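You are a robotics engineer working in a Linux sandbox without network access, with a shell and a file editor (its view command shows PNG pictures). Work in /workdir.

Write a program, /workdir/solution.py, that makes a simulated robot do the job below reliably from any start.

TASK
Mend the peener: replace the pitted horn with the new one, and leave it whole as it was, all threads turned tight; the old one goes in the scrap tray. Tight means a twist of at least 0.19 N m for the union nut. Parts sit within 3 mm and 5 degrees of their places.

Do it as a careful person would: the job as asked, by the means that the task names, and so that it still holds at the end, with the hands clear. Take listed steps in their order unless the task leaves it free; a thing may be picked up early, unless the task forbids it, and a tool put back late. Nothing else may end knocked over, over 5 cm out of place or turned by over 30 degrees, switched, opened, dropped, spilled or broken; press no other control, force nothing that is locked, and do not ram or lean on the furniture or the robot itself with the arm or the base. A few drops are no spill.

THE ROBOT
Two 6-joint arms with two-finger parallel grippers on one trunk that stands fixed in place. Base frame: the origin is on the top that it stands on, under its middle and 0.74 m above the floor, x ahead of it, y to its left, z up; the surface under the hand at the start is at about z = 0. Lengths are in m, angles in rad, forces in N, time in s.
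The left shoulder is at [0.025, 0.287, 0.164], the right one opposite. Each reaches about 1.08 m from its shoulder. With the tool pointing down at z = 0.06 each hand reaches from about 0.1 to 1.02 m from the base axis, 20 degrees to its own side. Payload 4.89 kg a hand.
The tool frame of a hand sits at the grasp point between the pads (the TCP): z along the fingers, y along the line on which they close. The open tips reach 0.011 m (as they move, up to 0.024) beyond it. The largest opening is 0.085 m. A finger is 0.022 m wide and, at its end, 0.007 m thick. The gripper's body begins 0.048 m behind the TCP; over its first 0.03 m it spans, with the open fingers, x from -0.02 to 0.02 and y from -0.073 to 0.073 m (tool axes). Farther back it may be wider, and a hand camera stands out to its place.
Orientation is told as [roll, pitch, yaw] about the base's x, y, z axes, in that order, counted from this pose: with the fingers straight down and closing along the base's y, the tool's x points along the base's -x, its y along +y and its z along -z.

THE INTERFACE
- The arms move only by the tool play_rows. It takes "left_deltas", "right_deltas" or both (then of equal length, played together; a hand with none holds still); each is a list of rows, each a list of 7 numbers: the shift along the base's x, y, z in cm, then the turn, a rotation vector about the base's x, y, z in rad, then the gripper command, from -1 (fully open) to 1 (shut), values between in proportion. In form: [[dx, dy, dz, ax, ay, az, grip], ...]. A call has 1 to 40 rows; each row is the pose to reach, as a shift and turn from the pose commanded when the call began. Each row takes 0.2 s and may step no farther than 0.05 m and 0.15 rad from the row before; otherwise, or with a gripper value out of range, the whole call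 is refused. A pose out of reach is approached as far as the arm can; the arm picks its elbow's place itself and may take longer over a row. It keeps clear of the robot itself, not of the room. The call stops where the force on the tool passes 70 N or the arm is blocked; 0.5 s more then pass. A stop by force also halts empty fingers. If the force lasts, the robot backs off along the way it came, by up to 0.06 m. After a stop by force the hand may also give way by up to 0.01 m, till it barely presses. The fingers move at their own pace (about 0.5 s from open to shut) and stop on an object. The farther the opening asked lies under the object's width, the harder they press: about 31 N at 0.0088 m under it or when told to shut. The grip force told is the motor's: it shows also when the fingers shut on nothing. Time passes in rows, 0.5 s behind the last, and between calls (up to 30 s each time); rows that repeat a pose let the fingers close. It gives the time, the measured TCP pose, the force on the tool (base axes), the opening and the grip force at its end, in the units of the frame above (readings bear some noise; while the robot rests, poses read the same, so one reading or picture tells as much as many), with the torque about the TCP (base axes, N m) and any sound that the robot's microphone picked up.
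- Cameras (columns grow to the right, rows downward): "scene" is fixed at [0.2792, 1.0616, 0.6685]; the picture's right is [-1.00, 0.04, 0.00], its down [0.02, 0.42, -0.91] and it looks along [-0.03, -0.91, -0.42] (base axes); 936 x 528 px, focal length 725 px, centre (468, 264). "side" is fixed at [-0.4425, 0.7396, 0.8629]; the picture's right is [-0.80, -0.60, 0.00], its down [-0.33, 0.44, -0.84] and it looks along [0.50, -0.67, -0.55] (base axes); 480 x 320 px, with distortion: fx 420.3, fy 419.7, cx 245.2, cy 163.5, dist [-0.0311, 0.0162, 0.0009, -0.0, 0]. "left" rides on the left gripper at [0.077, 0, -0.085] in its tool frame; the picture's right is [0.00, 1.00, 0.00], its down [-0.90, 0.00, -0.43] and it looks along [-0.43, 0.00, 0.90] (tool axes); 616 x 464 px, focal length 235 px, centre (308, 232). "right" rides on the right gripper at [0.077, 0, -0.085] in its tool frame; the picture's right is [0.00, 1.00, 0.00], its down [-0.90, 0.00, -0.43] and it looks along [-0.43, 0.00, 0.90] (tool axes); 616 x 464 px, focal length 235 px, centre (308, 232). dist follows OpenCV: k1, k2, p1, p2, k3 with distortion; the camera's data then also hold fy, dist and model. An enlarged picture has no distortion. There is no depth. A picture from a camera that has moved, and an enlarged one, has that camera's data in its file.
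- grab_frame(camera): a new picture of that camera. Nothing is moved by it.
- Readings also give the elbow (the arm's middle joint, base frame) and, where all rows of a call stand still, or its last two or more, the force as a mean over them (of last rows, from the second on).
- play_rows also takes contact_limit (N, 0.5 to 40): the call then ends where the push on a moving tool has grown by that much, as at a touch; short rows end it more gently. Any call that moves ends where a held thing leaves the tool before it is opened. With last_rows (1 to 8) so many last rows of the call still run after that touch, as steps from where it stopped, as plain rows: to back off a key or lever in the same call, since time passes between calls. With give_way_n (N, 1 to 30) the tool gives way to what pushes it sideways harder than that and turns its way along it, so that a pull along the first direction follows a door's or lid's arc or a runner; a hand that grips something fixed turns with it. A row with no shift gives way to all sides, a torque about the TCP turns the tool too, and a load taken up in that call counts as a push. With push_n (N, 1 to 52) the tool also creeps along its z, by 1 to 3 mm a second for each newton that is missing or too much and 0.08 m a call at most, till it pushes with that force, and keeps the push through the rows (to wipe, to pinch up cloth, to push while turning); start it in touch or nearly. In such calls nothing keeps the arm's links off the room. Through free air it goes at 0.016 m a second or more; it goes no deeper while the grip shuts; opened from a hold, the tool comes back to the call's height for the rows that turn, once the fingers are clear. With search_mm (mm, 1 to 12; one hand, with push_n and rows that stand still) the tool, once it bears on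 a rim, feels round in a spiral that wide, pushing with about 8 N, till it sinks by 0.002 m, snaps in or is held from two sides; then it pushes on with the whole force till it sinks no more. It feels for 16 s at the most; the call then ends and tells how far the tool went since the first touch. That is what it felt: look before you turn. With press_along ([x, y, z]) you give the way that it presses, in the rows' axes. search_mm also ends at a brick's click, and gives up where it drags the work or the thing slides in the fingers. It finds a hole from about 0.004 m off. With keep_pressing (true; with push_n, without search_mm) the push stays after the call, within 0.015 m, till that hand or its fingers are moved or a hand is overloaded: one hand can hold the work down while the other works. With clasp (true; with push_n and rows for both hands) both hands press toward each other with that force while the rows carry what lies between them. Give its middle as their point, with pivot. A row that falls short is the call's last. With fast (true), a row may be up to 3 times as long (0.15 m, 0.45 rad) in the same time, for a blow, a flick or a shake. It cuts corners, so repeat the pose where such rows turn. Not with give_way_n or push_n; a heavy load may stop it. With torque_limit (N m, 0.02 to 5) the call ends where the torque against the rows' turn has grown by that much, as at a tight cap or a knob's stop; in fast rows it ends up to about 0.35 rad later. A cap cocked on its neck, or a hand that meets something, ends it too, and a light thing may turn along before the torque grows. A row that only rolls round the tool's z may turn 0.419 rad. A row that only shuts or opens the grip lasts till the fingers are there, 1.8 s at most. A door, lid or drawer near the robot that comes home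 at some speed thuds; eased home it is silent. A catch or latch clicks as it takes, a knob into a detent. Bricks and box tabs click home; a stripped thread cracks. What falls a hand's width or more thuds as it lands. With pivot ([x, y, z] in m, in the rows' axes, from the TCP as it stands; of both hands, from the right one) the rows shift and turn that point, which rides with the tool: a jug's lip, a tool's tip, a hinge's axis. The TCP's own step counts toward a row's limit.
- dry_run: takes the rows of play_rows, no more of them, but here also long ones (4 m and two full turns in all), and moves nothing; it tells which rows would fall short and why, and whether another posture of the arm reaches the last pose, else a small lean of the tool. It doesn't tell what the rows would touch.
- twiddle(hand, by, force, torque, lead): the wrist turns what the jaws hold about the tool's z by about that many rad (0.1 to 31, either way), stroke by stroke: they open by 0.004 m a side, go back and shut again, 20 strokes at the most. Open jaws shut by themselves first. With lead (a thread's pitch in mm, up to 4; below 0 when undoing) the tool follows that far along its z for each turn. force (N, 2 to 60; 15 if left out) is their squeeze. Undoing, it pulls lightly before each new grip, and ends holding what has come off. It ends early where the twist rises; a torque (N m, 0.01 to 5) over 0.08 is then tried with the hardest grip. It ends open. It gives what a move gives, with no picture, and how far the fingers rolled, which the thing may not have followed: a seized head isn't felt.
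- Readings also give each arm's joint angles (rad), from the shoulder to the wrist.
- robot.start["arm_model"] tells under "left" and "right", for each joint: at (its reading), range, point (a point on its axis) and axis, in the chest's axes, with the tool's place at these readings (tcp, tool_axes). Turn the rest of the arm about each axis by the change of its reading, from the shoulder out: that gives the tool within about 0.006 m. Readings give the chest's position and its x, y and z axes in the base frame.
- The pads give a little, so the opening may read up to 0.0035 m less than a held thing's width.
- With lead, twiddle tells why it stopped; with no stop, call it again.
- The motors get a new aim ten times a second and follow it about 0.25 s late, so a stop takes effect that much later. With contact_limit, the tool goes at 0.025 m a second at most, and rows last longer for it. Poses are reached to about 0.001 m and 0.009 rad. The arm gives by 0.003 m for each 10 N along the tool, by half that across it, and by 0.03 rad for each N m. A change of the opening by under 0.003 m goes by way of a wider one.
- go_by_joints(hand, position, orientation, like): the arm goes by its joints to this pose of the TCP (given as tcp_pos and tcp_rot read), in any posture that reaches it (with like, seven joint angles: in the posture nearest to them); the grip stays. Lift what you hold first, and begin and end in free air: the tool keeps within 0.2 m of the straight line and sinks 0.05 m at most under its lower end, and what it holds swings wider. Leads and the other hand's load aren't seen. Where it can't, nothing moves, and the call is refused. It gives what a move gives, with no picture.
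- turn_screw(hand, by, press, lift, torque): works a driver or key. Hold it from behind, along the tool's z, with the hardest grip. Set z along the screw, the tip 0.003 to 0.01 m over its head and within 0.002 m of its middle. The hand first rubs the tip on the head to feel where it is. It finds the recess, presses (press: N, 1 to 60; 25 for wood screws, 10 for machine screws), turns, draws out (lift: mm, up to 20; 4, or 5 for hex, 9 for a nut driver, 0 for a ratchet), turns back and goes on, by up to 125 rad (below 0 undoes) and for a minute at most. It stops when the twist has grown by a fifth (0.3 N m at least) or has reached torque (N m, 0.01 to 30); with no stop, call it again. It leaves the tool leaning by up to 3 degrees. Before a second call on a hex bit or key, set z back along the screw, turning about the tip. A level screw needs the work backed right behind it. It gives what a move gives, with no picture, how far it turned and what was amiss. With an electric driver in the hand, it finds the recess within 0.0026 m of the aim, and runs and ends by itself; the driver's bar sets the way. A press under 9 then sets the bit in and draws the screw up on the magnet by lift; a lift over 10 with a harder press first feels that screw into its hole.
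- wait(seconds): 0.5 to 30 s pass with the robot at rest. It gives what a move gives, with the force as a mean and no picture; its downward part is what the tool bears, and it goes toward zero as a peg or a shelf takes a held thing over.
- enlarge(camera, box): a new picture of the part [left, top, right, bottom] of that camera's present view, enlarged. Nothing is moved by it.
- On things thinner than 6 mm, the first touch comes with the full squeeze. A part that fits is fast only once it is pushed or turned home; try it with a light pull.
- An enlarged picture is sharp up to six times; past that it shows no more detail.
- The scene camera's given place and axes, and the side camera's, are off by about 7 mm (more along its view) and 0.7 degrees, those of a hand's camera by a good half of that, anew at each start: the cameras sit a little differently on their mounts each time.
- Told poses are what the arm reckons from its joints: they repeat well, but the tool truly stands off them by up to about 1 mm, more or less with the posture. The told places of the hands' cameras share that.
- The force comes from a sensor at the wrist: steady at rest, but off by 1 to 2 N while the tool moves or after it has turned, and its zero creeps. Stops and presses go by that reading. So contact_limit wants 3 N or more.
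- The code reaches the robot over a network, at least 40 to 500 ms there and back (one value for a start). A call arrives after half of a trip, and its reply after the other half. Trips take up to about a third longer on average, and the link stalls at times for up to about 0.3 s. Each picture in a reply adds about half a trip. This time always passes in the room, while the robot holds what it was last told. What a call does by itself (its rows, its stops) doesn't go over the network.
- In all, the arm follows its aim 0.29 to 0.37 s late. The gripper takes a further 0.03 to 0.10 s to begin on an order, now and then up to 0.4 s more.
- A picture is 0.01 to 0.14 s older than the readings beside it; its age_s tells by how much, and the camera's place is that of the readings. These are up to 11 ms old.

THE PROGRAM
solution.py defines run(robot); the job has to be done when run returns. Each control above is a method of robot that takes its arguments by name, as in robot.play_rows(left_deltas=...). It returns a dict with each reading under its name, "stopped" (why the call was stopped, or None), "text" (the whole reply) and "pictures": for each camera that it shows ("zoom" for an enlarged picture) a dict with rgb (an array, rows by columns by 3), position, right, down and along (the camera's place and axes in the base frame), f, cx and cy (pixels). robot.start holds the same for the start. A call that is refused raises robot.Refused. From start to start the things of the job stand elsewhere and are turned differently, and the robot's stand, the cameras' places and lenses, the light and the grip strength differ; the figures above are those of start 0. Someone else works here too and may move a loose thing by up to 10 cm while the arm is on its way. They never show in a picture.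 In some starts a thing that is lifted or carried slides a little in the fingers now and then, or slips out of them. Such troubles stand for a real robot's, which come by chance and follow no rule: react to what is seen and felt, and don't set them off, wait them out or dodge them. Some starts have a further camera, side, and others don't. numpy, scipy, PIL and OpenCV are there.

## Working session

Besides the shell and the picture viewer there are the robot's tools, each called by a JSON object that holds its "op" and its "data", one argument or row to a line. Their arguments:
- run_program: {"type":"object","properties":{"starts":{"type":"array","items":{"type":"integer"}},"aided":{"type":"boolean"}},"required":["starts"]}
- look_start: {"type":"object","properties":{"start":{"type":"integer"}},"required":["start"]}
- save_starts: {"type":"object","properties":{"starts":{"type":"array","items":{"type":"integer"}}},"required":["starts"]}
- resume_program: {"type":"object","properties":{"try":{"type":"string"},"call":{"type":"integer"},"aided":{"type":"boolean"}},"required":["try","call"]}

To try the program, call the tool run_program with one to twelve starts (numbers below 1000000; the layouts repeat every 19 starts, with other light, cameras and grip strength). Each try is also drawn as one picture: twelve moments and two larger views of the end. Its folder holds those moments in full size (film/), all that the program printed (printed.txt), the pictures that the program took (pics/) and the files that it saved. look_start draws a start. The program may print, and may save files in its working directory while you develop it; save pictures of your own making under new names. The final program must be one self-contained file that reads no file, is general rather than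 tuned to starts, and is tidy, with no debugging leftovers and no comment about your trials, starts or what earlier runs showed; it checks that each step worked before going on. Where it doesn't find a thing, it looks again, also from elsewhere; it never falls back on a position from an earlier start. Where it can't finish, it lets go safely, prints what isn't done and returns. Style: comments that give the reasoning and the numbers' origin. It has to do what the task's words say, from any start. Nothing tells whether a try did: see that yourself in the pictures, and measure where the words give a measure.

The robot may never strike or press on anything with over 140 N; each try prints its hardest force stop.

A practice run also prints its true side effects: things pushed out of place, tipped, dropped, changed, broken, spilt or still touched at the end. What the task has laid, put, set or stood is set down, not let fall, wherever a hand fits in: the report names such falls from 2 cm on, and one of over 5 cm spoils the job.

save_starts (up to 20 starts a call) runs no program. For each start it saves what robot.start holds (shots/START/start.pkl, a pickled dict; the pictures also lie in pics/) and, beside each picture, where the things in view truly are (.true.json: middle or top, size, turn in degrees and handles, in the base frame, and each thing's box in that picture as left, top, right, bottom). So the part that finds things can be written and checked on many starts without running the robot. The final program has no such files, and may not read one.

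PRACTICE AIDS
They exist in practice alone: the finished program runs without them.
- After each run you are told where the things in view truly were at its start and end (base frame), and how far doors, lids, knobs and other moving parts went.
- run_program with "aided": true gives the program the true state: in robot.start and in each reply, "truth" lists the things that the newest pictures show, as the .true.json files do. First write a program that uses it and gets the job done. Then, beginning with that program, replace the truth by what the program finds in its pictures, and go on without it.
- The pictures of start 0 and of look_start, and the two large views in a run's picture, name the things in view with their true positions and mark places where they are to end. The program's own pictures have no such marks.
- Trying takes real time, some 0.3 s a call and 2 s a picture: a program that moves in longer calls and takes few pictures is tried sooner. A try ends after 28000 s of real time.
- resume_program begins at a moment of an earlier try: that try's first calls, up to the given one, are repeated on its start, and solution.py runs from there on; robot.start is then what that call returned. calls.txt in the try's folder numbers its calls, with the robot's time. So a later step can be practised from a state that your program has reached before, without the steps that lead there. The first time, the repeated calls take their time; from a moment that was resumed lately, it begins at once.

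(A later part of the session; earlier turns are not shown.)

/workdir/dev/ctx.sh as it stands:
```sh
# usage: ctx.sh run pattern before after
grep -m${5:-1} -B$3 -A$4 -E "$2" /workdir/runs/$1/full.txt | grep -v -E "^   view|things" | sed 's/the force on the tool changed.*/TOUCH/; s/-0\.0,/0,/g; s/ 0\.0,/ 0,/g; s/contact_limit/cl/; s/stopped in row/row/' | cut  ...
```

```bash
cd /workdir/dev; sh ctx.sh 014_start103 "== tightening" 22 190 | cut -c1-215
```

```text
     in hand 2 0.61 [ 1.2 -0.3 -0.5] 0.7 deg | 0.53 [ 1.2 -0.2 -0.5] 0.8 deg | 0.61 [ 1.2 -0.3 -0.5] 0.7 deg |
     likeness shot chamber 0.78 warmth 2.26
     points 167
   #215 l 16 [-0.03, -0.03, -7.1, 0, 0, 0, 0.19] {'cl': 5} t 384.7 [0.2251, -0.0498, 0.1428] [-0.002, -0.011, -1.047] [0.3, 0.2, -1.6] [-0.02, 0.07, 0.0] 0.0464 30.7  
   TRUTH union nut [0.226, -0.05, 0.132] z[0.112, 0.152] y22.0 t1
     in hand 2 0.63 [ 1.2  0.1 -0.5] 0.7 deg | 0.56 [ 1.3  0.1 -0.6] 0.8 deg | 0.63 [ 1.2  0.1 -0.5] 0.7 deg |
   #217 l 1 [-0.03, 0, -0.01, 0, 0, 0, 0.19]  t 386.1 [0.2246, -0.0495, 0.1422] [-0.002, -0.011, -1.047] [0.2, 0.1, -2.2] [-0.01, 0.04, 0.02] 0.0464 31.1  
   TRUTH union nut [0.225, -0.05, 0.131] z[0.111, 0.151] y22.0 t1
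   #218 l 9 [0, 0, -1.08, 0, 0, 0, 0.19] {'cl': 10} t 388.6 [0.225, -0.0493, 0.1317] [-0.002, -0.011, -1.047] [-0.3, -0.1, -1.5] [-0.01, -0.05, 0.0] 0.0464 30.4  
   TRUTH union nut [0.225, -0.05, 0.121] z[0.1, 0.141] y22.0 t1
   #219 l 5 [0, 0, -1.73, 0, 0, 0, 0.19] {'cl': 10} t 390.4 [0.2249, -0.0496, 0.1143] [-0.002, -0.011, -1.047] [-0.1, 0.1, -1.7] [-0.01, -0.01, 0.0] 0.0464 30.9  
   TRUTH union nut [0.225, -0.05, 0.103] z[0.083, 0.123] y22.0 t1
   #220 l 8 [0, 0, -1.19, 0, 0, 0, 0.19] {'cl': 10} t 392.7 [0.2248, -0.0496, 0.1089] [-0.002, -0.011, -1.046] [0.4, -0.8, -3.0] [0.0, -0.03, 0.03] 0.0464 31.2 row 8 (left hand): TOUCH
   TRUTH union nut [0.225, -0.05, 0.098] z[0.078, 0.117] y21.0 t0
     seated at 0.5 [-0.1018 -0.2058  0.5142]
   #221 l 1 [0.0, 0, 0, 0, 0, 0, -0.43]  t 393.9 [0.2248, -0.0496, 0.1089] [0.0, -0.011, -1.046] [0.0, 0.1, -0.2] [-0.01, 0, -0.01] 0.0608 0.1  
   #222 l 5 [0.0, 0, 7.0, 0, 0, 0, -0.43]  t 395.6 [0.2246, -0.0495, 0.1793] [0.0, -0.013, -1.046] [0.1, 0.1, -0.6] [0.0, 0.02, -0.04] 0.0608 0.1  
     peener shift [-0.2112 -0.0349 -0.2222] [ 0.2245 -0.0491  0.    ]
     likeness union nut 0.55 warmth 0.28
== tightening the union nut 395.6 cpu 43
  plan union nut left 0.00 lean 0
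   #224 l 1 [0.0, 0, 0, 0, 0, 0, -0.43]  t 397.1 [0.2245, -0.0495, 0.179] [0.0, -0.011, -1.046] [0.0, -0.3, -0.7] [0.05, 0, -0.02] 0.0608 0.3  
   #226 l 1 [-0.02, 0.05, -0.03, 0.01, 0, 0, -0.43]  t 398.2 [0.2248, -0.0487, 0.1792] [-0.003, 0.002, -1.045] [0.0, -0.4, -0.2] [0.05, 0.01, -0.02] 0.0608 0.0  
     peener shift [ 0.2062 -0.2023 -0.0458] [ 0.2247 -0.0493  0.    ]
     likeness union nut 0.53 warmth 0.27
   #228 l 15 [0.02, -0.02, -7.0, 0, 0, 0, -0.43] {'cl': 5} t 402.4 [0.2249, -0.049, 0.1086] [-0.003, 0.002, -1.045] [-0.1, 0.2, 0.3] [-0.03, -0.03, 0.02] 0.0608 0.1  
     peener shift [-0.3399 -0.0446  1.3677] [ 0.2244 -0.0493  0.    ]
     likeness union nut 0.56 warmth 0.23
   #230 l 1 [0.0, 0, 0, 0, 0, 0, -0.43]  t 403.7 [0.2249, -0.049, 0.1088] [-0.003, 0.002, -1.045] [0.0, 0.3, 0.0] [-0.05, -0.02, 0.02] 0.0608 0.1  
   #231 l 7 [0.0, 0, 0, 0, 0, 2.79, -0.43]  t 405.9 [0.225, -0.049, 0.1086] [0.0, 0, 1.74] [-4.5, -1.7, -5.5] [0.17, -0.73, -0.13] 0.0608 0.2  
   #232 l 1 [0.0, 0, 0, 0, 0, 0, 0.19]  t 407.1 [0.2247, -0.0491, 0.1087] [0.0, 0, 1.738] [-6.1, -2.6, -5.2] [0.19, -0.77, -0.13] 0.0461 31.5  
   #233 l 39 [0, 0, -0.13, 0, 0, -5.4, 0.19] {'torque_limit': 0.25} t 417.1 [0.2244, -0.0502, 0.1074] [-0.002, -0.007, -2.676] [6.5, 2.0, 8.1] [-0.24, 1.02, 0.17] 0.0461 31.3 row 34 (left hand): the torque grew by t
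   TRUTH union nut [0.225, -0.05, 0.097] z[0.077, 0.116] y128.0 t0
   #234 l 1 [0.0, 0, 0, 0, 0, 0, -0.43]  t 418.3 [0.2244, -0.0502, 0.1074] [-0.002, -0.007, -2.67] [6.2, 2.5, 8.0] [-0.25, 1.01, 0.22] 0.0608 0.0  
   #235 l 12 [0.0, 0, 0, 0, 0, 4.42, -0.43]  t 421.5 [0.2246, -0.0503, 0.1071] [0.004, -0.01, 1.747] [-0.1, 0.2, -0.3] [-0.02, -0.01, 0.01] 0.0608 0.1  
   #236 l 1 [0.04, 0.1, 0.02, -0.01, 0, 0, -0.43]  t 422.4 [0.2247, -0.0492, 0.1082] [-0.004, 0.002, 1.745] [-0.2, -0.2, -0.4] [0.03, -0.01, 0.0] 0.0608 0.1  
   #237 l 1 [0.0, 0, 0, 0, 0, 0, 0.19]  t 423.6 [0.2247, -0.0492, 0.1084] [-0.004, 0.002, 1.745] [-0.4, -0.1, 0.4] [0.03, -0.03, 0.01] 0.0467 30.9  
   TRUTH union nut [0.225, -0.05, 0.097] z[0.077, 0.116] y129.0 t0
     turned 4.42 of 25.13
TROUBLE tightening the union nut it binds before it is down
== tightening the union nut 423.6 cpu 43
   #238 l 1 [0.0, 0, 0, 0, 0, 0, -0.43]  t 424.8 [0.2247, -0.0491, 0.1072] [-0.004, 0.002, 1.745] [0.0, 0.1, 0.0] [0.0, 0.01, -0.01] 0.0611 0.0  
   #239 l 5 [0.0, 0, 7.0, 0, 0, 0, -0.43]  t 426.6 [0.2244, -0.0488, 0.1778] [-0.004, 0.002, 1.745] [-0.2, 0.2, -0.3] [-0.03, -0.02, -0.02] 0.0611 0.1  
   #241 l 14 [-0.47, 16.91, 18.23, 0, 0, -1.74, -0.43]  t 430.3 [0.2201, 0.1198, 0.3602] [0.002, -0.002, 0.005] [2.7, 1.6, 3.3] [-0.19, 0.44, 0.08] 0.0611 0.0  
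   #244 l 5 [16.0, -11.99, -0.01, 0, 0, 0, -0.43]  t 432.4 [0.3804, -0.0003, 0.3596] [0.004, 0.003, 0.0] [3.0, 1.3, 3.1] [-0.15, 0.47, 0.09] 0.0611 0.2  
   #247 l 6 [-18.01, -13.99, 0.01, 0, 0, 0, -0.43]  t 434.8 [0.1997, -0.1396, 0.3602] [0.004, -0.002, 0.0] [2.5, 1.3, 3.2] [-0.13, 0.43, 0.09] 0.0611 0.2  
  candidate union nut 0.47 [ 0.2244 -0.0493  0.0975]
  candidate union nut 0.46 [0.2745 0.1905 0.024 ]
  candidate union nut 0.4 [ 0.1822 -0.069   0.0366]
  candidate union nut 0.36 [ 0.1817 -0.021   0.0329]
   #249 l 1 [0.0, 0, 0, 0, 0, 0, -1.0]  t 449.4 [0.2, -0.1394, 0.3603] [0.002, 0, 0.0] [2.9, 1.4, 3.5] [-0.14, 0.46, 0.09] 0.0851 0.0  
   #251 l 9 [-18.76, 30.27, 10.74, 0, 0, -0.79, -1.0]  t 452.5 [0.0123, 0.1636, 0.4676] [-0.002, -0.003, -0.783] [4.0, 1.6, 5.1] [-0.14, 0.65, 0.11] 0.0851 0.1  
   #254 l 16 [48.93, -9.76, 0, 0, 0, -1.96, -1.0]  t 457.0 [0.502, 0.066, 0.4671] [0.003, -0.004, -2.749] [6.1, 2.2, 7.6] [-0.2, 0.99, 0.22] 0.0851 0.1  
  measured union nut mid [ 0.225  -0.0491  0.0965] foot 0.0770 tilt 0.1 bearing -139
     likeness union nut 0.74 warmth 0.14
  plan union nut left 0.01 lean 0
   #256 l 1 [0.0, 0, 0, 0, 0, 0, -0.43]  t 461.9 [0.5018, 0.0656, 0.4673] [0.004, 0, -2.747] [6.5, 2.3, 7.7] [-0.22, 1.04, 0.21] 0.0611 0.0  
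   #258 l 10 [-27.73, -11.5, -28.97, 0, 0, -0.65, -0.43]  t 464.8 [0.2237, -0.0495, 0.1775] [-0.007, 0.004, 2.882] [6.2, 2.6, 7.9] [-0.26, 1.02, 0.23] 0.0611 0.0  
     peener shift [0.0585 0.2939 0.2726] [ 0.2245 -0.0491  0.    ]
     likeness union nut 0.59 warmth 0.27
   #260 l 14 [0.03, 0.03, -6.99, 0, 0, 0, -0.43] {'cl': 5} t 468.8 [0.2244, -0.05, 0.1081] [0.003, 0.002, 2.883] [-0.3, 0, 0.1] [-0.01, -0.03, -0.01] 0.0611 0.0  
     peener shift [-0.1819 -0.3674  0.8399] [ 0.2243 -0.0494  0.    ]
     likeness union nut 0.59 warmth 0.14
   #262 l 1 [0.0, 0, 0, 0, 0, 0, -0.43]  t 470.1 [0.2244, -0.05, 0.1083] [0.003, 0.002, 2.883] [-0.5, 0.1, 0.1] [-0.01, -0.06, -0.01] 0.0611 0.2  
   #263 l 13 [0.0, 0, 0, 0, 0, 5.14, -0.43]  t 473.5 [0.2244, -0.05, 0.1079] [0.003, 0, 1.742] [-6.5, -1.9, -7.7] [0.14, -1.03, -0.22] 0.0611 0.1  
   #264 l 1 [0.0, 0, 0, 0, 0, 0, 0.19]  t 474.6 [0.2246, -0.05, 0.1081] [0.003, 0, 1.74] [-5.8, -2.1, -7.1] [0.18, -1.14, -0.22] 0.0467 31.1  
   #265 l 39 [0, 0, -0.13, 0, 0, -5.4, 0.19] {'torque_limit': 0.25} t 484.2 [0.2249, -0.0498, 0.107] [0.003, -0.003, -2.529] [6.0, 1.8, 7.5] [-0.14, 0.99, 0.16] 0.0467 30.8 row 33 (left hand): the torque grew by the
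   TRUTH union nut [0.225, -0.05, 0.096] z[0.076, 0.115] y-116.0 t0
   #266 l 1 [0.0, 0, 0, 0, 0, 0, -0.43]  t 485.4 [0.2249, -0.0498, 0.107] [0.003, -0.003, -2.527] [6.0, 1.7, 7.9] [-0.12, 0.99, 0.21] 0.0611 0.0  
   #267 l 11 [0.0, 0, 0, 0, 0, 4.27, -0.43]  t 488.3 [0.225, -0.0498, 0.1066] [0.004, -0.002, 1.742] [0.1, -0.1, -0.1] [0.02, 0.02, 0.0] 0.0611 0.0  
   #268 l 1 [-0.05, 0.05, -0.02, 0, 0, 0, -0.43]  t 489.3 [0.225, -0.0498, 0.1067] [0.004, -0.002, 1.738] [0.2, -0.6, -0.3] [0.1, 0.02, 0.0] 0.0611 0.0  
   #269 l 1 [0.0, 0, 0, 0, 0, 0, 0.19]  t 490.5 [0.225, -0.0497, 0.107] [0.0, -0.002, 1.74] [3.0, 0.2, 0.3] [0.06, -0.04, -0.01] 0.0464 31.1  
   TRUTH union nut [0.225, -0.05, 0.096] z[0.076, 0.115] y-115.0 t0
     turned 4.27 of 21.02
TROUBLE tightening the union nut it binds before it is down
== tightening the union nut 490.5 cpu 61
   #270 l 1 [0.0, 0, 0, 0, 0, 0, -0.43]  t 491.6 [0.2239, -0.0494, 0.107] [0.0, -0.002, 1.74] [-0.4, -0.2, -0.3] [0.04, -0.05, -0.01] 0.0608 0.0  
   #271 l 5 [0.0, 0, 7.0, 0, 0, 0, -0.43]  t 493.4 [0.2241, -0.0496, 0.1768] [0.0, -0.002, 1.74] [-0.2, -0.1, -0.6] [0.03, -0.03, -0.02] 0.0608 0.1  
   #273 l 14 [-0.43, 16.94, 18.32, 0, 0, -1.74, -0.43]  t 497.2 [0.2198, 0.1203, 0.3598] [0.002, -0.006, -0.002] [2.4, 0.7, 3.3] [-0.05, 0.39, 0.08] 0.0608 0.1  
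   #276 l 5 [16.01, -12.01, 0.01, 0, 0, 0, -0.43]  t 499.3 [0.3805, -0.0002, 0.3601] [0.003, 0.003, 0.003] [2.8, 0.9, 3.3] [-0.09, 0.46, 0.09] 0.0608 0.0  
   #279 l 6 [-18.01, -13.99, 0, 0, 0, 0, -0.43]  t 501.7 [0.1996, -0.14, 0.36] [0.004, -0.002, 0.003] [2.6, 0.7, 3.3] [-0.04, 0.45, 0.09] 0.0608 0.0  
  candidate union nut 0.46 [0.2745 0.1905 0.024 ]
  candidate union nut 0.46 [ 0.2243 -0.0494  0.0975]
  candidate union nut 0.4 [ 0.182  -0.0689  0.0366]
  candidate union nut 0.39 [ 0.1823 -0.0229  0.0367]
   #281 l 1 [0.0, 0, 0, 0, 0, 0, -1.0]  t 515.9 [0.2001, -0.1397, 0.3601] [0.002, 0.002, 0.004] [2.8, 1.2, 3.3] [-0.1, 0.45, 0.1] 0.0848 0.0  
   #283 l 10 [7.46, 33.05, -26.6, 0, 0, 0.78, -1.0]  t 519.1 [0.2745, 0.1904, 0.0939] [0.0, 0.005, 0.78] [0.9, 0.3, 1.9] [0.0, 0.15, 0.07] 0.0848 0.0  
   #286 l 13 [0.0, 0, 0, 0, 0, -1.57, -1.0]  t 523.1 [0.2747, 0.1909, 0.0938] [-0.005, -0.003, -0.787] [4.5, 1.3, 5.2] [-0.09, 0.71, 0.13] 0.0848 0.1  
  measured union nut mid [0.2812 0.1765 0.0116] foot 0.0060 tilt 73.3 bearing -12
     likeness union nut 0.10 warmth -0.02
   #288 l 1 [0.0, 0, 0, 0, 0, 0, -1.0]  t 528.0 [0.2747, 0.191, 0.0938] [-0.006, -0.003, -0.784] [4.2, 1.0, 5.0] [-0.07, 0.67, 0.13] 0.0848 0.0  
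   #290 l 11 [-26.24, -2.78, 37.35, 0, 0, 0, -1.0]  t 531.5 [0.0124, 0.1631, 0.4675] [-0.002, -0.002, -0.784] [4.3, 1.3, 5.4] [-0.09, 0.7, 0.14] 0.0848 0.1  
   #293 l 16 [48.92, -9.74, 0, 0, 0, -1.96, -1.0]  t 536.2 [0.5016, 0.0659, 0.4679] [0.002, 0, -2.749] [6.5, 2.0, 7.4] [-0.18, 1.04, 0.21] 0.0848 0.1  
  measured union nut mid [ 0.2247 -0.0492  0.0954] foot 0.0759 tilt 0.4 bearing 167
     likeness union nut 0.75 warmth 0.12
  plan union nut left 0.01 lean 0
   #295 l 1 [0.0, 0, 0, 0, 0, 0, -0.43]  t 540.9 [0.5014, 0.0658, 0.4678] [0.002, 0, -2.749] [6.1, 2.1, 7.5] [-0.2, 1.0, 0.21] 0.0608 0.0  
   #297 l 10 [-27.72, -11.5, -29.1, 0, 0, -0.65, -0.43]  t 544.0 [0.224, -0.0496, 0.1768] [-0.005, 0.005, 2.88] [6.4, 2.3, 7.8] [-0.19, 1.03, 0.23] 0.0608 0.1  
     peener shift [-0.0344  0.2875 -0.2535] [ 0.2242 -0.0491  0.    ]
     likeness union nut 0.56 warmth 0.27
   #299 l 15 [0.0, 0.03, -7.01, 0, 0, 0, -0.43] {'cl': 5} t 548.1 [0.2247, -0.0497, 0.1068] [-0.003, 0.004, 2.88] [-0.1, -0.3, 0.0] [0.01, -0.01, 0.01] 0.0608 0.1  
     peener shift [ 0.5174 -0.3721  1.3514] [ 0.2248 -0.0495  0.    ]
     likeness union nut 0.58 warmth 0.15
   #301 l 1 [0.0, 0, 0, 0, 0, 0, -0.43]  t 549.6 [0.2247, -0.0497, 0.1069] [-0.003, 0.004, 2.88] [0.1, -0.1, -0.2] [-0.02, 0.02, 0.01] 0.0608 0.1  
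   #302 l 13 [0.0, 0, 0, 0, 0, 5.14, -0.43]  t 553.0 [0.2247, -0.0497, 0.1065] [0.002, -0.005, 1.742] [-6.5, -2.4, -7.9] [0.23, -1.06, -0.23] 0.0608 0.1  
   #303 l 1 [0.0, 0, 0, 0, 0, 0, 0.19]  t 554.1 [0.2251, -0.0497, 0.1069] [0.0, -0.004, 1.742] [-5.0, -2.9, -6.7] [0.25, -1.1, -0.21] 0.0461 30.9  
   #304 l 39 [0, 0, -0.13, 0, 0, -5.4, 0.19] {'torque_limit': 0.25} t 565.1 [0.2246, -0.0498, 0.1057] [0.0, 0.004, 2.627] [10.9, 1.7, 7.5] [-0.26, 1.06, 0.25] 0.0461 31.2  
   TRUTH union nut [0.225, -0.05, 0.094] z[0.075, 0.114] y-64.0 t0
   #305 l 1 [0.0, 0, 0, 0, 0, 0, -0.43]  t 566.7 [0.2246, -0.0498, 0.1056] [0.0, 0.004, 2.627] [6.6, 2.3, 7.7] [-0.23, 1.07, 0.21] 0.0608 0.1  
   #306 l 14 [0.0, 0, 0, 0, 0, 5.4, -0.43]  t 570.4 [0.2238, -0.0498, 0.1051] [-0.003, -0.002, 1.74] [0.6, 0.1, 0.2] [-0.01, 0.09, -0.01] 0.0608 0.1  
   #307 l 1 [0.0, 0, 0, 0, 0, 0, 0.19]  t 571.5 [0.2247, -0.0496, 0.1055] [-0.007, -0.002, 1.74] [2.9, 0.6, 1.0] [-0.04, 0.02, 0.01] 0.0467 30.7  
   #308 l 39 [0, 0, -0.13, 0, 0, -5.4, 0.19] {'torque_limit': 0.25} t 583.7 [0.2247, -0.0498, 0.1043] [0.0, 0.005, 2.623] [10.8, 1.2, 8.2] [-0.21, 1.03, 0.24] 0.0467 30.3  
   TRUTH union nut [0.225, -0.05, 0.093] z[0.073, 0.113] y-14.0 t0
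   #309 l 1 [0.0, 0, 0, 0, 0, 0, -0.43]  t 585.3 [0.2247, -0.0497, 0.1042] [0.0, 0.005, 2.623] [6.3, 2.0, 7.8] [-0.18, 1.03, 0.2] 0.0611 0.1  
   #310 l 14 [0.0, 0, 0, 0, 0, 5.4, -0.43]  t 588.9 [0.2246, -0.0495, 0.1039] [0.002, -0.003, 1.742] [0.4, -0.1, -0.1] [0.02, 0.05, -0.01] 0.0611 0.0  
   #311 l 1 [0.0, 0, 0, 0, 0, 0, 0.19]  t 590.0 [0.2248, -0.0495, 0.1042] [0.0, -0.002, 1.742] [1.5, 0, 1.1] [0.04, -0.05, -0.01] 0.0467 31.0  
   #312 l 35 [0, 0, -0.12, 0, 0, -4.83, 0.19] {'torque_limit': 0.25} t 599.3 [0.2247, -0.0499, 0.1033] [0.0, -0.003, -2.461] [6.9, 1.7, 8.0] [-0.22, 1.0, 0.17] 0.0467 30.9 row 32 (left hand): the torque grew by the 
   TRUTH union nut [0.225, -0.05, 0.092] z[0.072, 0.112] y105.0 t0
   #313 l 1 [0.0, 0, 0, 0, 0, 0, -0.43]  t 600.5 [0.2246, -0.0499, 0.1032] [0.0, -0.003, -2.461] [6.0, 2.4, 7.7] [-0.25, 0.98, 0.21] 0.0616 0.0  
   #314 l 11 [0.0, 0, 0, 0, 0, 4.2, -0.43]  t 603.4 [0.2249, -0.0501, 0.1031] [0.003, -0.005, 1.749] [0.1, 0, 0.1] [-0.01, 0.02, 0.01] 0.0616 0.2  
   #315 l 1 [-0.03, 0.06, -0.02, 0, 0, 0, -0.43]  t 604.4 [0.2242, -0.049, 0.1029] [0.003, -0.005, 1.745] [0.0, 0.1, -0.1] [-0.02, -0.02, 0.0] 0.0616 0.1  
   #316 l 1 [0.0, 0, 0, 0, 0, 0, 0.19]  t 605.6 [0.2246, -0.049, 0.1035] [0.004, 0, 1.745] [0.4, 3.7, 0.8] [-0.04, 0.01, -0.01] 0.0467 31.0  
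   TRUTH union nut [0.225, -0.05, 0.092] z[0.072, 0.112] y106.0 t0
     turned 15.00 of 16.43
   #317 l 1 [0.0, 0, 0, 0, 0, 0, -0.43]  t 606.8 [0.2245, -0.05, 0.1032] [0.004, 0, 1.745] [-0.1, -0.1, -0.1] [0.0, -0.02, 0.0] 0.0611 0.1  
   #318 l 1 [0.0, 0, 0, 0, 0, 0, 0.19]  t 607.9 [0.2248, -0.0499, 0.1035] [0.002, 0, 1.745] [1.1, 0.2, 1.0] [-0.03, -0.05, -0.02] 0.0467 31.1  
   #319 l 1 [0, 0, 0, 0, 0, -0.02, 0.19]  t 608.9 [0.2248, -0.0499, 0.1035] [0.002, 0, 1.723] [3.4, 0.2, 2.9] [-0.01, -0.01, 0.03] 0.0467 31.1  
   TRUTH union nut [0.225, -0.05, 0.092] z[0.072, 0.112] y104.0 t0
     twist 0.030 roll 2.683
   #320 l 1 [0, 0, 0, 0, 0, -0.02, 0.19]  t 609.9 [0.2248, -0.0499, 0.1035] [0.002, 0, 1.705] [3.6, 0.1, 2.6] [0.0, 0.02, 0.03] 0.0467 30.3  
   TRUTH union nut [0.225, -0.05, 0.092] z[0.072, 0.112] y103.0 t0
     twist 0.030 roll 2.665
   #321 l 1 [0, 0, 0, 0, 0, -0.02, 0.19]  t 610.9 [0.2248, -0.0499, 0.1034] [0.002, 0, 1.683] [3.7, 0.1, 2.3] [0.0, 0.03, 0.03] 0.0467 29.9  
   TRUTH union nut [0.225, -0.05, 0.092] z[0.072, 0.112] y102.0 t0
     twist 0.030 roll 2.643
   #322 l 1 [0, 0, 0, 0, 0, -0.02, 0.19]  t 611.9 [0.2248, -0.0499, 0.1034] [0.001, 0, 1.667] [3.8, 0.2, 2.6] [0.02, 0.04, 0.03] 0.0467 30.7  
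   TRUTH union nut [0.225, -0.05, 0.092] z[0.072, 0.112] y101.0 t0
     twist 0.030 roll 2.628
   #323 l 1 [0, 0, 0, 0, 0, -0.02, 0.19]  t 612.8 [0.2248, -0.0499, 0.1034] [0.002, 0, 1.643] [3.7, -0.1, 2.7] [0.04, 0.03, 0.04] 0.0467 30.7  
   TRUTH union nut [0.225, -0.05, 0.092] z[0.072, 0.112] y100.0 t0
     twist 0.040 roll 2.603
   #324 l 1 [0, 0, 0, 0, 0, -0.02, 0.19]  t 613.8 [0.2248, -0.0499, 0.1034] [0.002, 0, 1.627] [3.9, 0.1, 2.2] [0.0, 0.06, 0.04] 0.0467 30.9  
   TRUTH union nut [0.225, -0.05, 0.092] z[0.072, 0.112] y99.0 t0
     twist 0.040 roll 2.587
   #325 l 1 [0, 0, 0, 0, 0, -0.02, 0.19]  t 614.8 [0.2248, -0.0499, 0.1034] [0.002, 0, 1.601] [4.2, 0.2, 2.7] [-0.02, 0.11, 0.05] 0.0467 30.9  
   TRUTH union nut [0.225, -0.05, 0.092] z[0.072, 0.112] y97.0 t0
     twist 0.050 roll 2.561
   #326 l 1 [0, 0, 0, 0, 0, -0.02, 0.19]  t 615.7 [0.2248, -0.0499, 0.1034] [0.002, 0, 1.585] [4.7, -0.4, 0.2] [-0.03, 0.1, 0.04] 0.0467 30.7  
   TRUTH union nut [0.225, -0.05, 0.092] z[0.072, 0.112] y96.0 t0
     twist 0.040 roll 2.545
   #327 l 1 [0, 0, 0, 0, 0, -0.02, 0.19]  t 616.7 [0.2248, -0.0499, 0.1034] [0.002, 0, 1.562] [4.4, -0.5, 0.3] [-0.02, 0.06, 0.05] 0.0467 30.8  
   TRUTH union nut [0.225, -0.05, 0.092] z[0.072, 0.112] y95.0 t0
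     twist 0.050 roll 2.522
   #328 l 1 [0, 0, 0, 0, 0, -0.02, 0.19]  t 617.7 [0.2248, -0.0499, 0.1034] [0.002, 0, 1.545] [4.4, -0.1, 0.4] [-0.08, 0.07, 0.04] 0.0467 31.1  
   TRUTH union nut [0.225, -0.05, 0.092] z[0.072, 0.112] y94.0 t0
     twist 0.040 roll 2.505
   #329 l 1 [0, 0, 0, 0, 0, -0.02, 0.19]  t 618.6 [0.2248, -0.0499, 0.1034] [0.002, 0.002, 1.522] [4.4, -0.1, 0.5] [-0.08, 0.05, 0.06] 0.0467 30.8  
   TRUTH union nut [0.225, -0.05, 0.092] z[0.072, 0.112] y93.0 t0
     twist 0.060 roll 2.482
   #330 l 1 [0, 0, 0, 0, 0, -0.02, 0.19]  t 619.6 [0.2248, -0.0499, 0.1034] [0.002, 0.002, 1.506] [4.5, -0.1, 0.2] [-0.08, 0.06, 0.06] 0.0467 30.8  
   TRUTH union nut [0.225, -0.05, 0.092] z[0.072, 0.112] y92.0 t0
     twist 0.060 roll 2.466
   #331 l 1 [0, 0, 0, 0, 0, -0.02, 0.19]  t 620.6 [0.2248, -0.0499, 0.1034] [0.002, 0.002, 1.483] [4.1, -0.2, 0.1] [-0.06, 0.01, 0.04] 0.0467 30.6  
   TRUTH union nut [0.225, -0.05, 0.092] z[0.072, 0.112] y91.0 t0
     twist 0.040 roll 2.443
   #332 l 1 [0, 0, 0, 0, 0, -0.02, 0.19]  t 621.6 [0.2248, -0.0499, 0.1034] [0.002, 0.002, 1.466] [4.4, -0.1, 0.1] [-0.08, 0.05, 0.06] 0.0467 29.9  
   TRUTH union nut [0.225, -0.05, 0.092] z[0.072, 0.112] y90.0 t0
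     twist 0.060 roll 2.426
   #333 l 1 [0, 0, 0, 0, 0, -0.02, 0.19]  t 622.5 [0.2248, -0.0499, 0.1034] [0.002, 0.002, 1.441] [4.5, -0.2, 0.9] [-0.08, 0.08, 0.06] 0.0467 30.2  
   TRUTH union nut [0.225, -0.05, 0.092] z[0.072, 0.112] y88.0 t0
     twist 0.060 roll 2.401
   #334 l 1 [0, 0, 0, 0, 0, -0.02, 0.19]  t 623.5 [0.2248, -0.0499, 0.1034] [0.002, 0.002, 1.424] [4.4, -0.2, 0.6] [-0.05, 0.07, 0.06] 0.0467 30.7  
   TRUTH union nut [0.225, -0.05, 0.092] z[0.072, 0.112] y87.0 t0
     twist 0.060 roll 2.384
   #335 l 1 [0, 0, 0, 0, 0, -0.02, 0.19]  t 624.5 [0.2248, -0.0499, 0.1034] [0.001, 0.002, 1.405] [4.7, -0.3, 0.7] [-0.04, 0.11, 0.07] 0.0467 31.2  
   TRUTH union nut [0.225, -0.05, 0.092] z[0.072, 0.112] y86.0 t0
     twist 0.070 roll 2.365
   #336 l 1 [0, 0, 0, 0, 0, -0.02, 0.19]  t 625.5 [0.2248, -0.0499, 0.1034] [0.003, 0.002, 1.382] [4.8, -0.1, 0.8] [-0.05, 0.13, 0.07] 0.0467 30.5  
   TRUTH union nut [0.225, -0.05, 0.092] z[0.072, 0.112] y85.0 t0
     twist 0.070 roll 2.341
   #337 l 1 [0, 0, 0, 0, 0, -0.02, 0.19]  t 626.4 [0.2248, -0.0499, 0.1034] [0.003, 0.002, 1.367] [5.1, 0.1, 1.0] [-0.06, 0.16, 0.05] 0.0467 30.4  
   TRUTH union nut [0.225, -0.05, 0.092] z[0.072, 0.112] y84.0 t0
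     twist 0.050 roll 2.326
   #338 l 1 [0, 0, 0, 0, 0, -0.02, 0.19]  t 627.4 [0.2248, -0.0499, 0.1034] [0.004, 0.002, 1.347] [4.6, -0.2, 0.5] [-0.05, 0.08, 0.06] 0.0467 31.4  
   TRUTH union nut [0.225, -0.05, 0.092] z[0.072, 0.112] y83.0 t0
     twist 0.060 roll 2.306
   #339 l 1 [0, 0, 0, 0, 0, -0.02, 0.19]  t 628.4 [0.2248, -0.0499, 0.1034] [0.004, 0.002, 1.321] [4.9, 0, 0.4] [-0.06, 0.13, 0.06] 0.0467 30.9  
   TRUTH union nut [0.225, -0.05, 0.092] z[0.072, 0.112] y81.0 t0
     twist 0.060 roll 2.280
   #340 l 1 [0, 0, 0, 0, 0, -0.02, 0.19]  t 629.4 [0.2248, -0.0499, 0.1034] [0.004, 0.002, 1.305] [4.6, 0.1, 0.7] [-0.06, 0.08, 0.06] 0.0467 31.0  
```

```bash
cd /workdir/dev; cat > drift.py <<'EOF'
import re,glob,sys,numpy as np
pat=re.compile(r'#(\d+) (\w) (\d+) \[([^\]]*)\] (\{.*?\})? ?t ([\d.]+) \[([^\]]*)\] \[([^\]]*)\] \[([^\]]*)\] \[([^\]]*)\] ([\d.]+) ([\d.-]+) (.*)')
def calls(d):
    out=[]
    for l in open(d+'/full.txt'):
        m=pat.search(l)
        if m:
            f=lambda s: np.array([float(x) for x in s.split(',')])
            out.append(dict(n=int(m[1]),arm=m[2],rows=int(m[3]),row=f(m[4]),opt=m[5] or '',t=float(m[6]),pos=f(m[7]),rot=f(m[8]),F=f(m[9]),T=f(m[10]),gap=float(m[11]),g=float(m[12]),stop=m[13].strip()))
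    return out
if __name__=='__main__':
  for r in sys.argv[1:]:
    for d in sorted(glob.glob('/workdir/runs/%s_*'%r)):
        c=calls(d); dr=[]; st=[]
        for a,b in zip(c,c[1:]):
            if not b['opt'] and abs(b['row'][5])>3.5 and np.abs(b['row'][:3]).max()<.01 and b['g']<3: dr.append(np.r_[(b['T'][2]-a['T'][2]),np.linalg.norm(b['F']-a['F'])*np.sign(b['row'][5])]/b['row'][5])
            if 'torque' in a['opt'] and a['stop']: st.append((a['opt'][-5:-1],round(a['T'][2],2),round(a['T'][2]-b['T'][2],2)))
        print(d.split('/')[-1],np.round(np.median(dr,0),3) if dr else '',[(x,float(y),float(z)) for x,y,z in st])
EOF
python3 drift.py 010 011 012 013 014
```

```text
Traceback (most recent call last):
  File "/workdir/dev/drift.py", line 14, in <module>
    c=calls(d); dr=[]; st=[]
  File "/workdir/dev/drift.py", line 5, in calls
    for l in open(d+'/full.txt'):
             ~~~~^^^^^^^^^^^^^^^
FileNotFoundError: [Errno 2] No such file or directory: '/workdir/runs/010_start4/full.txt'
```

```bash
cd /workdir/dev; sh ctx.sh 014_start104 "TROUBLE taking" 18 32 | cut -c1-235; echo ......; sh ctx.sh 014_start104 "TROUBLE putting" 8 22 | cut -c1-215
```

```text
     peener shift [ 0.0397  0.143  -0.1115] [0.3239 0.0002 0.    ]
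     likeness guide sleeve 0.59 warmth 0.48
   #98 l 1 [0.0, 0, 0, 0, 0, 0, 0.47]  t 208.2 [0.3243, 0.0003, 0.1098] [0.002, 0.003, 1.836] [-0.3, 0.4, -0.3] [-0.02, -0.05, -0.01] 0.034 29.5  
   #99 l 18 [0.0, 0, 8.5, 0, 0, 0, 0.47] {'cl': 20} t 212.6 [0.3239, 0.0005, 0.1947] [0.002, 0.003, 1.836] [0.4, -0.2, 0.2] [0.02, 0.08, -0.01] 0.034 30.0  
   TRUTH guide sleeve [0.324, 0, 0.174] z[0.163, 0.185] y-90.0 t0
     in hand 2 0.69 [-0.   0.3 -0. ] 0.0 deg | 0.62 [ 0.   0.3 -0.5] 0.6 deg | 0.69 [-0.   0.3 -0. ] 0.0 deg |
   #102 l 7 [-5.37, -13.53, -5.79, 0, 0, -0.26, 0.47]  t 216.2 [0.2707, -0.1352, 0.1365] [0.005, -0.002, 1.571] [0.2, -0.6, 0.7] [0.09, 0.03, 0.01] 0.034 30.2  
   TRUTH guide sleeve [0.271, -0.136, 0.116] z[0.105, 0.127] y-105.0 t0
   TRUTH guide sleeve [0.27, -0.135, 0.116] z[0.105, 0.127] y-105.0 t0
     in hand 2 0.66 [-0.5  1.1 -0. ] 0.0 deg | 0.61 [-0.2  1.2 -0.8] 0.6 deg | 0.66 [-0.5  1.1 -0. ] 0.0 deg |
     ground shown 1.00 wrong 0.000
   #105 l 1 [0.07, -0.04, 0.01, 0, 0, 0, 0.47]  t 218.0 [0.2706, -0.1356, 0.1368] [0.005, -0.002, 1.571] [0.3, -0.6, 0.9] [0.1, 0.04, 0.0] 0.034 29.9  
   TRUTH guide sleeve [0.271, -0.136, 0.116] z[0.105, 0.127] y-105.0 t0
   #106 l 25 [0, 0, -9.89, 0, 0, 0, 0.47] {'cl': 5} t 223.8 [0.2714, -0.1358, 0.046] [0.005, -0.002, 1.571] [-0.6, -0.4, 0.3] [0.04, -0.09, 0.0] 0.0227 0.1 row 25 (left hand): TOUCH
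   TRUTH guide sleeve [0.271, -0.134, 0.011] z[0.0, 0.022] y-102.0 t0
TROUBLE taking off the guide sleeve it doesn't come to rest at the height that it should
== taking off the guide sleeve 223.8 cpu 28
   #107 l 1 [0.0, 0, 0, 0, 0, 0, -0.14]  t 225.1 [0.2714, -0.1357, 0.0459] [0.005, -0.002, 1.571] [-0.4, -0.1, -0.5] [0.0, -0.05, 0.0] 0.0488 0.0  
   #108 l 4 [0.0, 0, 5.5, 0, 0, 0, -0.14]  t 226.7 [0.2708, -0.1354, 0.101] [0.005, 0, 1.571] [-0.5, 0, -0.9] [0.01, -0.05, -0.01] 0.0488 0.0  
   #110 l 13 [-5.12, 25.57, 25.9, -0.01, 0, -1.57, -0.14]  t 230.4 [0.2195, 0.1204, 0.3592] [-0.007, 0.004, -0.004] [0.6, -2.8, 0.3] [0.49, 0.12, -0.04] 0.0488 0.0  
   #113 l 5 [16.02, -12.01, 0.02, 0, 0, 0, -0.14]  t 233.0 [0.3799, -0.0001, 0.3599] [0.0, 0.002, -0.003] [0.4, -2.2, 0.3] [0.39, 0.11, -0.01] 0.0488 0.1  
   #116 l 6 [-18.0, -14.0, 0, 0, 0, 0, -0.14]  t 235.6 [0.1999, -0.1401, 0.3599] [0.005, -0.002, -0.004] [1.0, -2.5, 0.0] [0.43, 0.21, -0.02] 0.0488 0.0  
  candidate guide sleeve 0.54 [ 0.27  -0.135  0.024]
  candidate guide sleeve 0.21 [0.3596 0.2281 0.0301]
  candidate guide sleeve 0.19 [0.3239 0.0002 0.0827]
  candidate guide sleeve 0.19 [0.3616 0.1584 0.0201]
   #118 l 1 [0.0, 0, 0, 0, 0, 0, -1.0]  t 250.0 [0.2004, -0.1399, 0.36] [0.002, 0, -0.004] [0.6, -2.4, 0.2] [0.41, 0.13, -0.03] 0.0853 0.0  
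   #120 l 7 [7.0, 0.5, -26.6, 0, 0, 0, -1.0]  t 252.8 [0.2703, -0.1343, 0.0937] [0.0, 0.002, 0.004] [0.8, -2.0, 0.4] [0.34, 0.15, 0.0] 0.0853 0.0  
   #123 l 13 [-0.01, -0.02, 0.01, 0, 0, 1.57, -1.0]  t 257.2 [0.2706, -0.1353, 0.0936] [0.002, 0, 1.573] [0.3, 0.3, -0.7] [-0.04, 0.06, 0.01] 0.0853 0.0  
  measured guide sleeve mid [ 0.2701 -0.134   0.0109] foot 0.0002 tilt 0.3 bearing 164
     likeness guide sleeve 0.76 warmth 0.47
== scrapping the pitted horn 257.2 cpu 44
  plan pitted horn left 2.30 lean 55
   #125 l 1 [0.0, 0, 0, 0, 0, 0, 0.25]  t 264.9 [0.2706, -0.1353, 0.0936] [0.002, 0, 1.571] [-0.5, 0.3, -0.7] [-0.07, -0.06, 0.01] 0.032 0.0  
   #126 l 1 [0.0, 0, 1.0, 0, 0, 0, 0.25]  t 265.9 [0.2705, -0.135, 0.1042] [0.002, 0, 1.571] [0.4, -0.5, -0.4] [0.06, 0.05, -0.01] 0.032 0.0  
   #128 l 10 [5.39, 15.41, 5.73, -0.96, 0, 0, 0.25]  t 269.1 [0.3235, 0.0191, 0.1613] [-0.005, 0.962, 1.567] [3.9, -0.1, 2.1] [0.23, 0.34, -0.42] 0.032 0.0  
     peener shift [0.4266 0.0844 0.7946] [0.3244 0.0003 0.    ]
     likeness pitted horn 0.50 warmth 0.67
   #130 l 10 [0.06, 0.01, -4.5, 0, 0, 0, 0.25] {'cl': 5} t 272.4 [0.3242, 0.0193, 0.116] [-0.002, 0.964, 1.571] [-0.5, 0.7, 0.2] [-0.03, -0.03, 0.08] 0.032 0.0  
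     peener shift [-0.3974  0.2449 -0.2076] [0.324  0.0005 0.    ]
......
   #215 l 14 [0.06, -0.06, -6.99, 0, 0, 0, -0.43] {'cl': 5} t 405.6 [0.1954, 0.0744, 0.0305] [0.002, 0.003, 0.264] [-0.4, 0.2, 0.3] [0.0, -0.02, -0.01] 0.0607 0.1  
     moved [0.3839 0.2159 0.    ]
     likeness union nut 0.48 warmth 0.30
   #217 l 1 [0.04, 0.03, 0.01, 0, 0, 0, -0.43]  t 407.1 [0.1963, 0.0749, 0.0304] [0.002, 0.003, 0.264] [-0.3, -0.4, -0.2] [0.05, -0.06, -0.02] 0.0607 0.0  
   #218 l 1 [0.0, 0, 0, 0, 0, 0, 0.19]  t 408.3 [0.1962, 0.0749, 0.0304] [0.002, 0.003, 0.264] [-0.8, 0, -0.1] [0.01, -0.09, -0.02] 0.046 29.7  
   #219 l 22 [0.0, 0, 10.5, 0, 0, 0, 0.19] {'cl': 20} t 411.6 [0.1955, 0.0754, 0.0837] [0.002, 0.003, 0.264] [0.8, -0.3, 0.1] [0.03, 0.12, 0.01] 0.0348 0.0 row 13 (left hand): the held thing left the tool; the comma
   TRUTH union nut [0.189, 0.081, 0.02] z[0.0, 0.039] y-4.0 t0
TROUBLE putting on the union nut the part has slipped out of the fingers
== putting on the union nut 411.6 cpu 55
   #220 l 1 [0.0, 0, 0, 0, 0, 0, -0.43]  t 412.8 [0.1954, 0.0755, 0.0832] [0.002, 0.003, 0.264] [0.9, -0.2, 0.5] [0.03, 0.13, 0.02] 0.0607 0.0  
   #221 l 2 [0.0, 0, 1.5, 0, 0, 0, -0.43]  t 414.1 [0.1952, 0.0756, 0.0983] [0.002, 0.003, 0.264] [0.2, -0.3, -0.3] [0.03, 0.04, 0.0] 0.0607 0.0  
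   #223 l 6 [2.46, 4.45, 26.14, 0, 0, -0.26, -0.43]  t 416.4 [0.2196, 0.1201, 0.3596] [-0.002, 0.004, 0.002] [0.9, 0, 0.3] [0.02, 0.15, -0.03] 0.0607 0.0  
   #226 l 5 [16.01, -12.0, 0.01, 0, 0, 0, -0.43]  t 418.8 [0.3801, -0.0001, 0.3592] [0.004, -0.002, 0.0] [0.4, 0.2, -0.1] [-0.03, 0.06, 0.0] 0.0607 0.1  
   #229 l 6 [-18.0, -14.0, 0.02, 0, 0, 0, -0.43]  t 421.5 [0.1998, -0.1402, 0.3597] [0.002, -0.002, 0.0] [0.4, -0.6, 0.6] [0.1, 0.09, 0.01] 0.0607 0.0  
  candidate union nut 0.57 [0.1877 0.0812 0.0206]
  candidate union nut 0.24 [ 0.2415 -0.009   0.024 ]
  candidate union nut 0.15 [ 0.2858 -0.0313  0.02  ]
  candidate union nut 0.15 [0.3705 0.1529 0.0327]
   #231 l 1 [0.0, 0, 0, 0, 0, 0, -1.0]  t 436.3 [0.2002, -0.1399, 0.3598] [0.0, 0, 0.0] [0.1, -0.1, 0.2] [0.04, 0.06, 0.01] 0.0853 0.0  
   #233 l 8 [-1.22, 22.13, -26.93, 0, 0, 0.39, -1.0]  t 439.2 [0.1882, 0.081, 0.0905] [0.0, 0, 0.389] [0.7, 0.1, 0.3] [-0.02, 0.12, -0.01] 0.0853 0.1  
   #236 l 13 [-0.01, 0.01, 0, 0, 0, -1.57, -1.0]  t 443.4 [0.188, 0.0809, 0.0902] [-0.002, 0.001, -1.176] [2.0, -2.1, 0.3] [0.37, 0.35, -0.02] 0.0853 0.0  
  measured union nut mid [0.1882 0.081  0.0201] foot 0.0006 tilt 0.2 bearing -35
     likeness union nut 0.57 warmth 0.24
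  plan union nut left 0.00 lean 0
```

```bash
cd /workdir/dev; python3 drift.py 011 012 013 014; ls ../runs/013_start38 | grep -v -E "^(v|d)[0-9]"; cat ../runs/013_start38/printed.txt | head -5; grep -n -m3 -B6 -A3 "TROUBLE" ../runs/013_start38/full.txt | cut -c1-250 | head -20
```

```text
011_start15 [-0.02   2.184] [('0.16', -0.26, -0.25)]
011_start2 [-0.006  0.787] [('0.16', -0.19, -0.19)]
012_start19 [0.007 2.102] [('0.16', -0.16, -0.17)]
012_start20 [0.002 1.295] [('0.16', -0.23, -0.24)]
012_start22 [-0.012  2.994] [('0.16', -0.2, -0.22)]
012_start23 [0.007 2.145] [(' 1.5', 0.0, -0.02), (' 1.5', 0.01, -0.04), (' 1.5', 0.0, -0.05), (' 1.5', -0.01, -0.04), (' 1.5', 0.03, 0.04), ('0.25', 0.01, 0.03), ('0.25', 0.01, 0.05), ('0.25', 0.01, 0.04), ('0.25', 0.02, 0.06), ('0.25', 0.02, 0.23), ('0.16', -0.21, -0.2)]
012_start24 [-0.013  1.216] [('0.16', -0.18, -0.19)]
012_start26 [0.002 1.746] []
012_start27 [-0.05   1.421] [('0.16', -0.21, -0.21)]
012_start30 [0.089 2.733] [('0.16', -0.4, -0.32)]
012_start31 [-0.007  1.879] [('0.16', -0.23, -0.23)]
012_start33 [-0.024  3.212] [('0.16', -0.13, -0.15)]
012_start36 [0.007 0.615] [('0.16', -0.22, -0.22)]
012_start37 [0.009 0.951] [('0.16', -0.26, -0.23)]
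013_start38 [0.101 2.738] []
013_start41 [0.007 1.756] [('0.16', -0.2, -0.19)]
013_start44 [0.019 0.565] [('0.16', -0.22, -0.19)]
013_start47 [0.007 2.904] [('0.16', -0.23, -0.24)]
013_start51 [-0.009  1.266] [(' 1.5', -0.09, -0.05), (' 1.5', -0.1, -0.05), (' 1.5', -0.08, -0.05), (' 1.5', -0.1, -0.05), (' 1.5', -0.05, -0.04)]
013_start54 [0.022 1.743] [('0.16', -0.22, -0.2)]
014_start100 [0.011 1.855] [('0.16', -0.26, -0.26)]
014_start101 [-0.028  1.403] [('0.16', -0.14, -0.15)]
014_start102 [0.013 1.068] [('0.16', -0.14, -0.14)]
014_start103 [-0.043  1.919] [('0.25', 0.17, -0.05), ('0.25', 0.16, -0.05), ('0.25', 0.17, -0.04), ('0.16', -0.16, -0.17)]
014_start104 [0.012 1.347] [('0.16', -0.2, -0.19)]
014_start105 [-0.006  1.557] [('0.16', -0.16, -0.17)]
014_start106 [0.005 0.683] [(' 1.5', -0.01, -0.04), (' 1.5', -0.02, -0.03), (' 1.5', -0.02, -0.05), (' 1.5', 0.0, -0.04), (' 1.5', 0.04, 0.05), ('0.25', 0.0, 0.02), ('0.25', 0.0, 0.02), ('0.25', 0.01, 0.04), ('0.25', 0.01, 0.03), ('0.25', 0.04, 0.25), ('0.16', -0.21, -0.22)]
014_start107 [0.009 3.472] [('0.16', -0.24, -0.23)]
014_start26 [0.002 1.734] [('0.16', -0.22, -0.23)]
014_start31 [-0.007  1.834] [('0.16', -0.18, -0.2)]
014_start38 [0.102 2.753] [('0.16', -0.32, -0.24)]
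014_start51 [-0.007  1.406] [(' 1.5', -0.09, -0.04), (' 1.5', -0.11, -0.06), (' 1.5', -0.09, -0.04), (' 1.5', -0.1, -0.05), (' 1.5', -0.04, -0.03), ('0.25', 0.09, 0.04), ('0.25', 0.09, 0.04), ('0.25', 0.09, 0.04), ('0.25', 0.08, 0.06), ('0.25', 0.08, 0.26), ('0.16', -0.18, -0.18)]
calls.txt
drawn.pkl
film
film.png
full.txt
log.txt
pics
printed.txt
solution.py
While taking off the union nut: no hand can get at it.
While scrapping the pitted horn: it is no longer in the fingers.
While scrapping the pitted horn: the part has slipped out of the fingers.
While scrapping the pitted horn: it is nowhere to be seen.
While scrapping the pitted horn: it is nowhere to be seen.
104-   TRUTH union nut [0.119, -0.135, 0.02] z[0.0, 0.039] y-8.0 t0
105-   #71 l 5 [0.0, 0.0, 7.0, 0.0, 0.0, 0.0, -0.43]  t 163.6 [0.1193, -0.1355, 0.1013] [0.004, -0.003, 1.312] [-0.3, -1.0, -1.5] [0.14, -0.05, -0.02] 0.0612 0.1  
106-   view 15 zoom
107-     moved [ 0.2411 -0.0322  0.    ]
108-     likeness union nut 0.60 warmth 0.23
109-  TEST turn over union nut
110:TROUBLE taking off the union nut no hand can get at it
111-== taking off the union nut 163.6 cpu 23
112-   #74 l 11 [10.06, 25.55, 25.88, -0.01, 0.0, -1.31, -0.43]  t 169.1 [0.2194, 0.1199, 0.3593] [-0.01, 0.002, 0.0] [-1.4, -3.2, -5.0] [0.52, -0.33, -0.21] 0.0612 0.1  
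113-   view 16 whole
--
230-   #146 l 1 [-0.06, -0.05, -0.0, -0.0, -0.0, -0.0, 0.25]  t 293.8 [0.1878, 0.0134, 0.1162] [0.005, -0.963, -2.358] [0.2, -0.4, 0.0] [0.04, 0.03, -0.05] 0.0321 0.1  
231-   #147 l 1 [0.0, 0.0, 0.0, 0.0, 0.0, 0.0, 0.86]  t 295.1 [0.1877, 0.0135, 0.1162] [0.005, -0.963, -2.358] [0.3, 0.0, 0.8] [0.08, 0.0, -0.05] 0.018 44.9  
232-   #148 l 11 [0.0, 0.0, 5.5, 0.0, 0.0, 0.0, 0.86] {'contact_limit': 20} t 298.1 [0.188, 0.0136, 0.1715] [0.005, -0.963, -2.358] [-0.6, 0.0, -0.9] [-0.03, -0.04, 0.04] 0.018 44.7  
233-   view 39 zoom
234-     in hand 2 0.68 [ 0.  0. -0.] 0.0 deg | 0.64 [ 0.2 -0.  -0.4] 0.2 deg | 0.68 [ 0.  0. -0.] 0.0 deg |
235-   #151 l 18 [5.61, -24.73, -3.98, 1.57, -0.65, 0.59, 0.86]  t 304.0 [0.2441, -0.2339, 0.131] [0.004, 0.707, -1.571] [-2.3, 0.8, 1.4] [-0.21, -0.22, -0.11] 0.0057 0.1  
236:TROUBLE scrapping the pitted horn it is no longer in the fingers
237-== scrapping the pitted horn 304.0 cpu 40
238-   #153 l 14 [-2.44, 35.39, 22.86, -0.55, -0.55, 1.5, 0.86]  t 305.1 [0.2444, -0.234, 0.1318] [0.002, 0.707, -1.571] [-1.8, 0.8, 1.7] [-0.22, -0.17, -0.04] 0.0057 0.0 stopped in row 1 (left hand): the held thing left the tool; the commanded pose 
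```

```bash
cd /workdir/dev; grep -h "torque_limit" ../runs/014_start106/full.txt | head -2 | cut -c150-700; grep -h -A400 "== tightening" ../runs/014_start103/full.txt | grep -E "twist|turned|torque_limit" | tail -14 | cut -c1-200;  grep -h -E "twist|turned" ../runs/014_start104/log.txt; grep -h -E "turned" ../runs/01[234]*/log.txt | awk '{printf "%s/%s ", $2,$4}'
```

```text
7, 0.12, -0.01] 0.0461 42.8  ['head pan, tilt: [-0.075, 1.173]']
11, 0.11, -0.02] 0.0467 43.0  ['head pan, tilt: [-0.075, 1.173]']
   #366 l 38 [-0.0, -0.0, -0.04, -0.0, -0.0, -1.5, 0.19] {'torque_limit': 0.16} t 658.9 [0.2252, -0.0495, 0.1027] [0.003, 0.0, 1.297] [1.5, 0.4, 1.0] [-0.03, 0.15, -0.16] 0.0461 30.9 stopped in row 12
     turned 0.44 of 0.00
     twist 0.120 roll 2.686
     twist 0.170 roll 2.667
     twist 0.180 roll 2.646
     twist 0.190 roll 2.630
     twist 0.200 roll 2.609
     twist 0.220 roll 2.590
     twist 0.220 roll 2.571
     twist 0.250 roll 2.552
     twist 0.260 roll 2.532
     twist 0.280 roll 2.510
     twist 0.290 roll 2.491
     twist 0.320 roll 2.473
     turned 24.83 of 25.13
     twist 0.200 roll 2.698
     twist 0.190 roll 2.678
     twist 0.210 roll 2.659
     twist 0.220 roll 2.640
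     twist 0.250 roll 2.619
     twist 0.250 roll 2.600
     twist 0.290 roll 2.574
     twist 0.290 roll 2.558
     twist 0.310 roll 2.541
     twist 0.340 roll 2.516
24.89/25.13 25.06/25.13 24.86/25.13 24.92/25.13 24.89/25.13 25.04/25.13 25.03/25.13 24.97/25.13 24.78/25.13 24.86/25.13 24.96/25.13 24.90/25.13 24.90/25.13 24.94/25.13 24.89/25.13 24.88/25.13 24.81/25.13 24.87/25.13 4.42/25.13 4.27/21.02 15.00/16.43 0.44/0.00 24.83/25.13 24.84/25.13 24.97/25.13 24.89/25.13 24.85/25.13 24.92/25.13 25.00/25.13 24.85/25.13 
```

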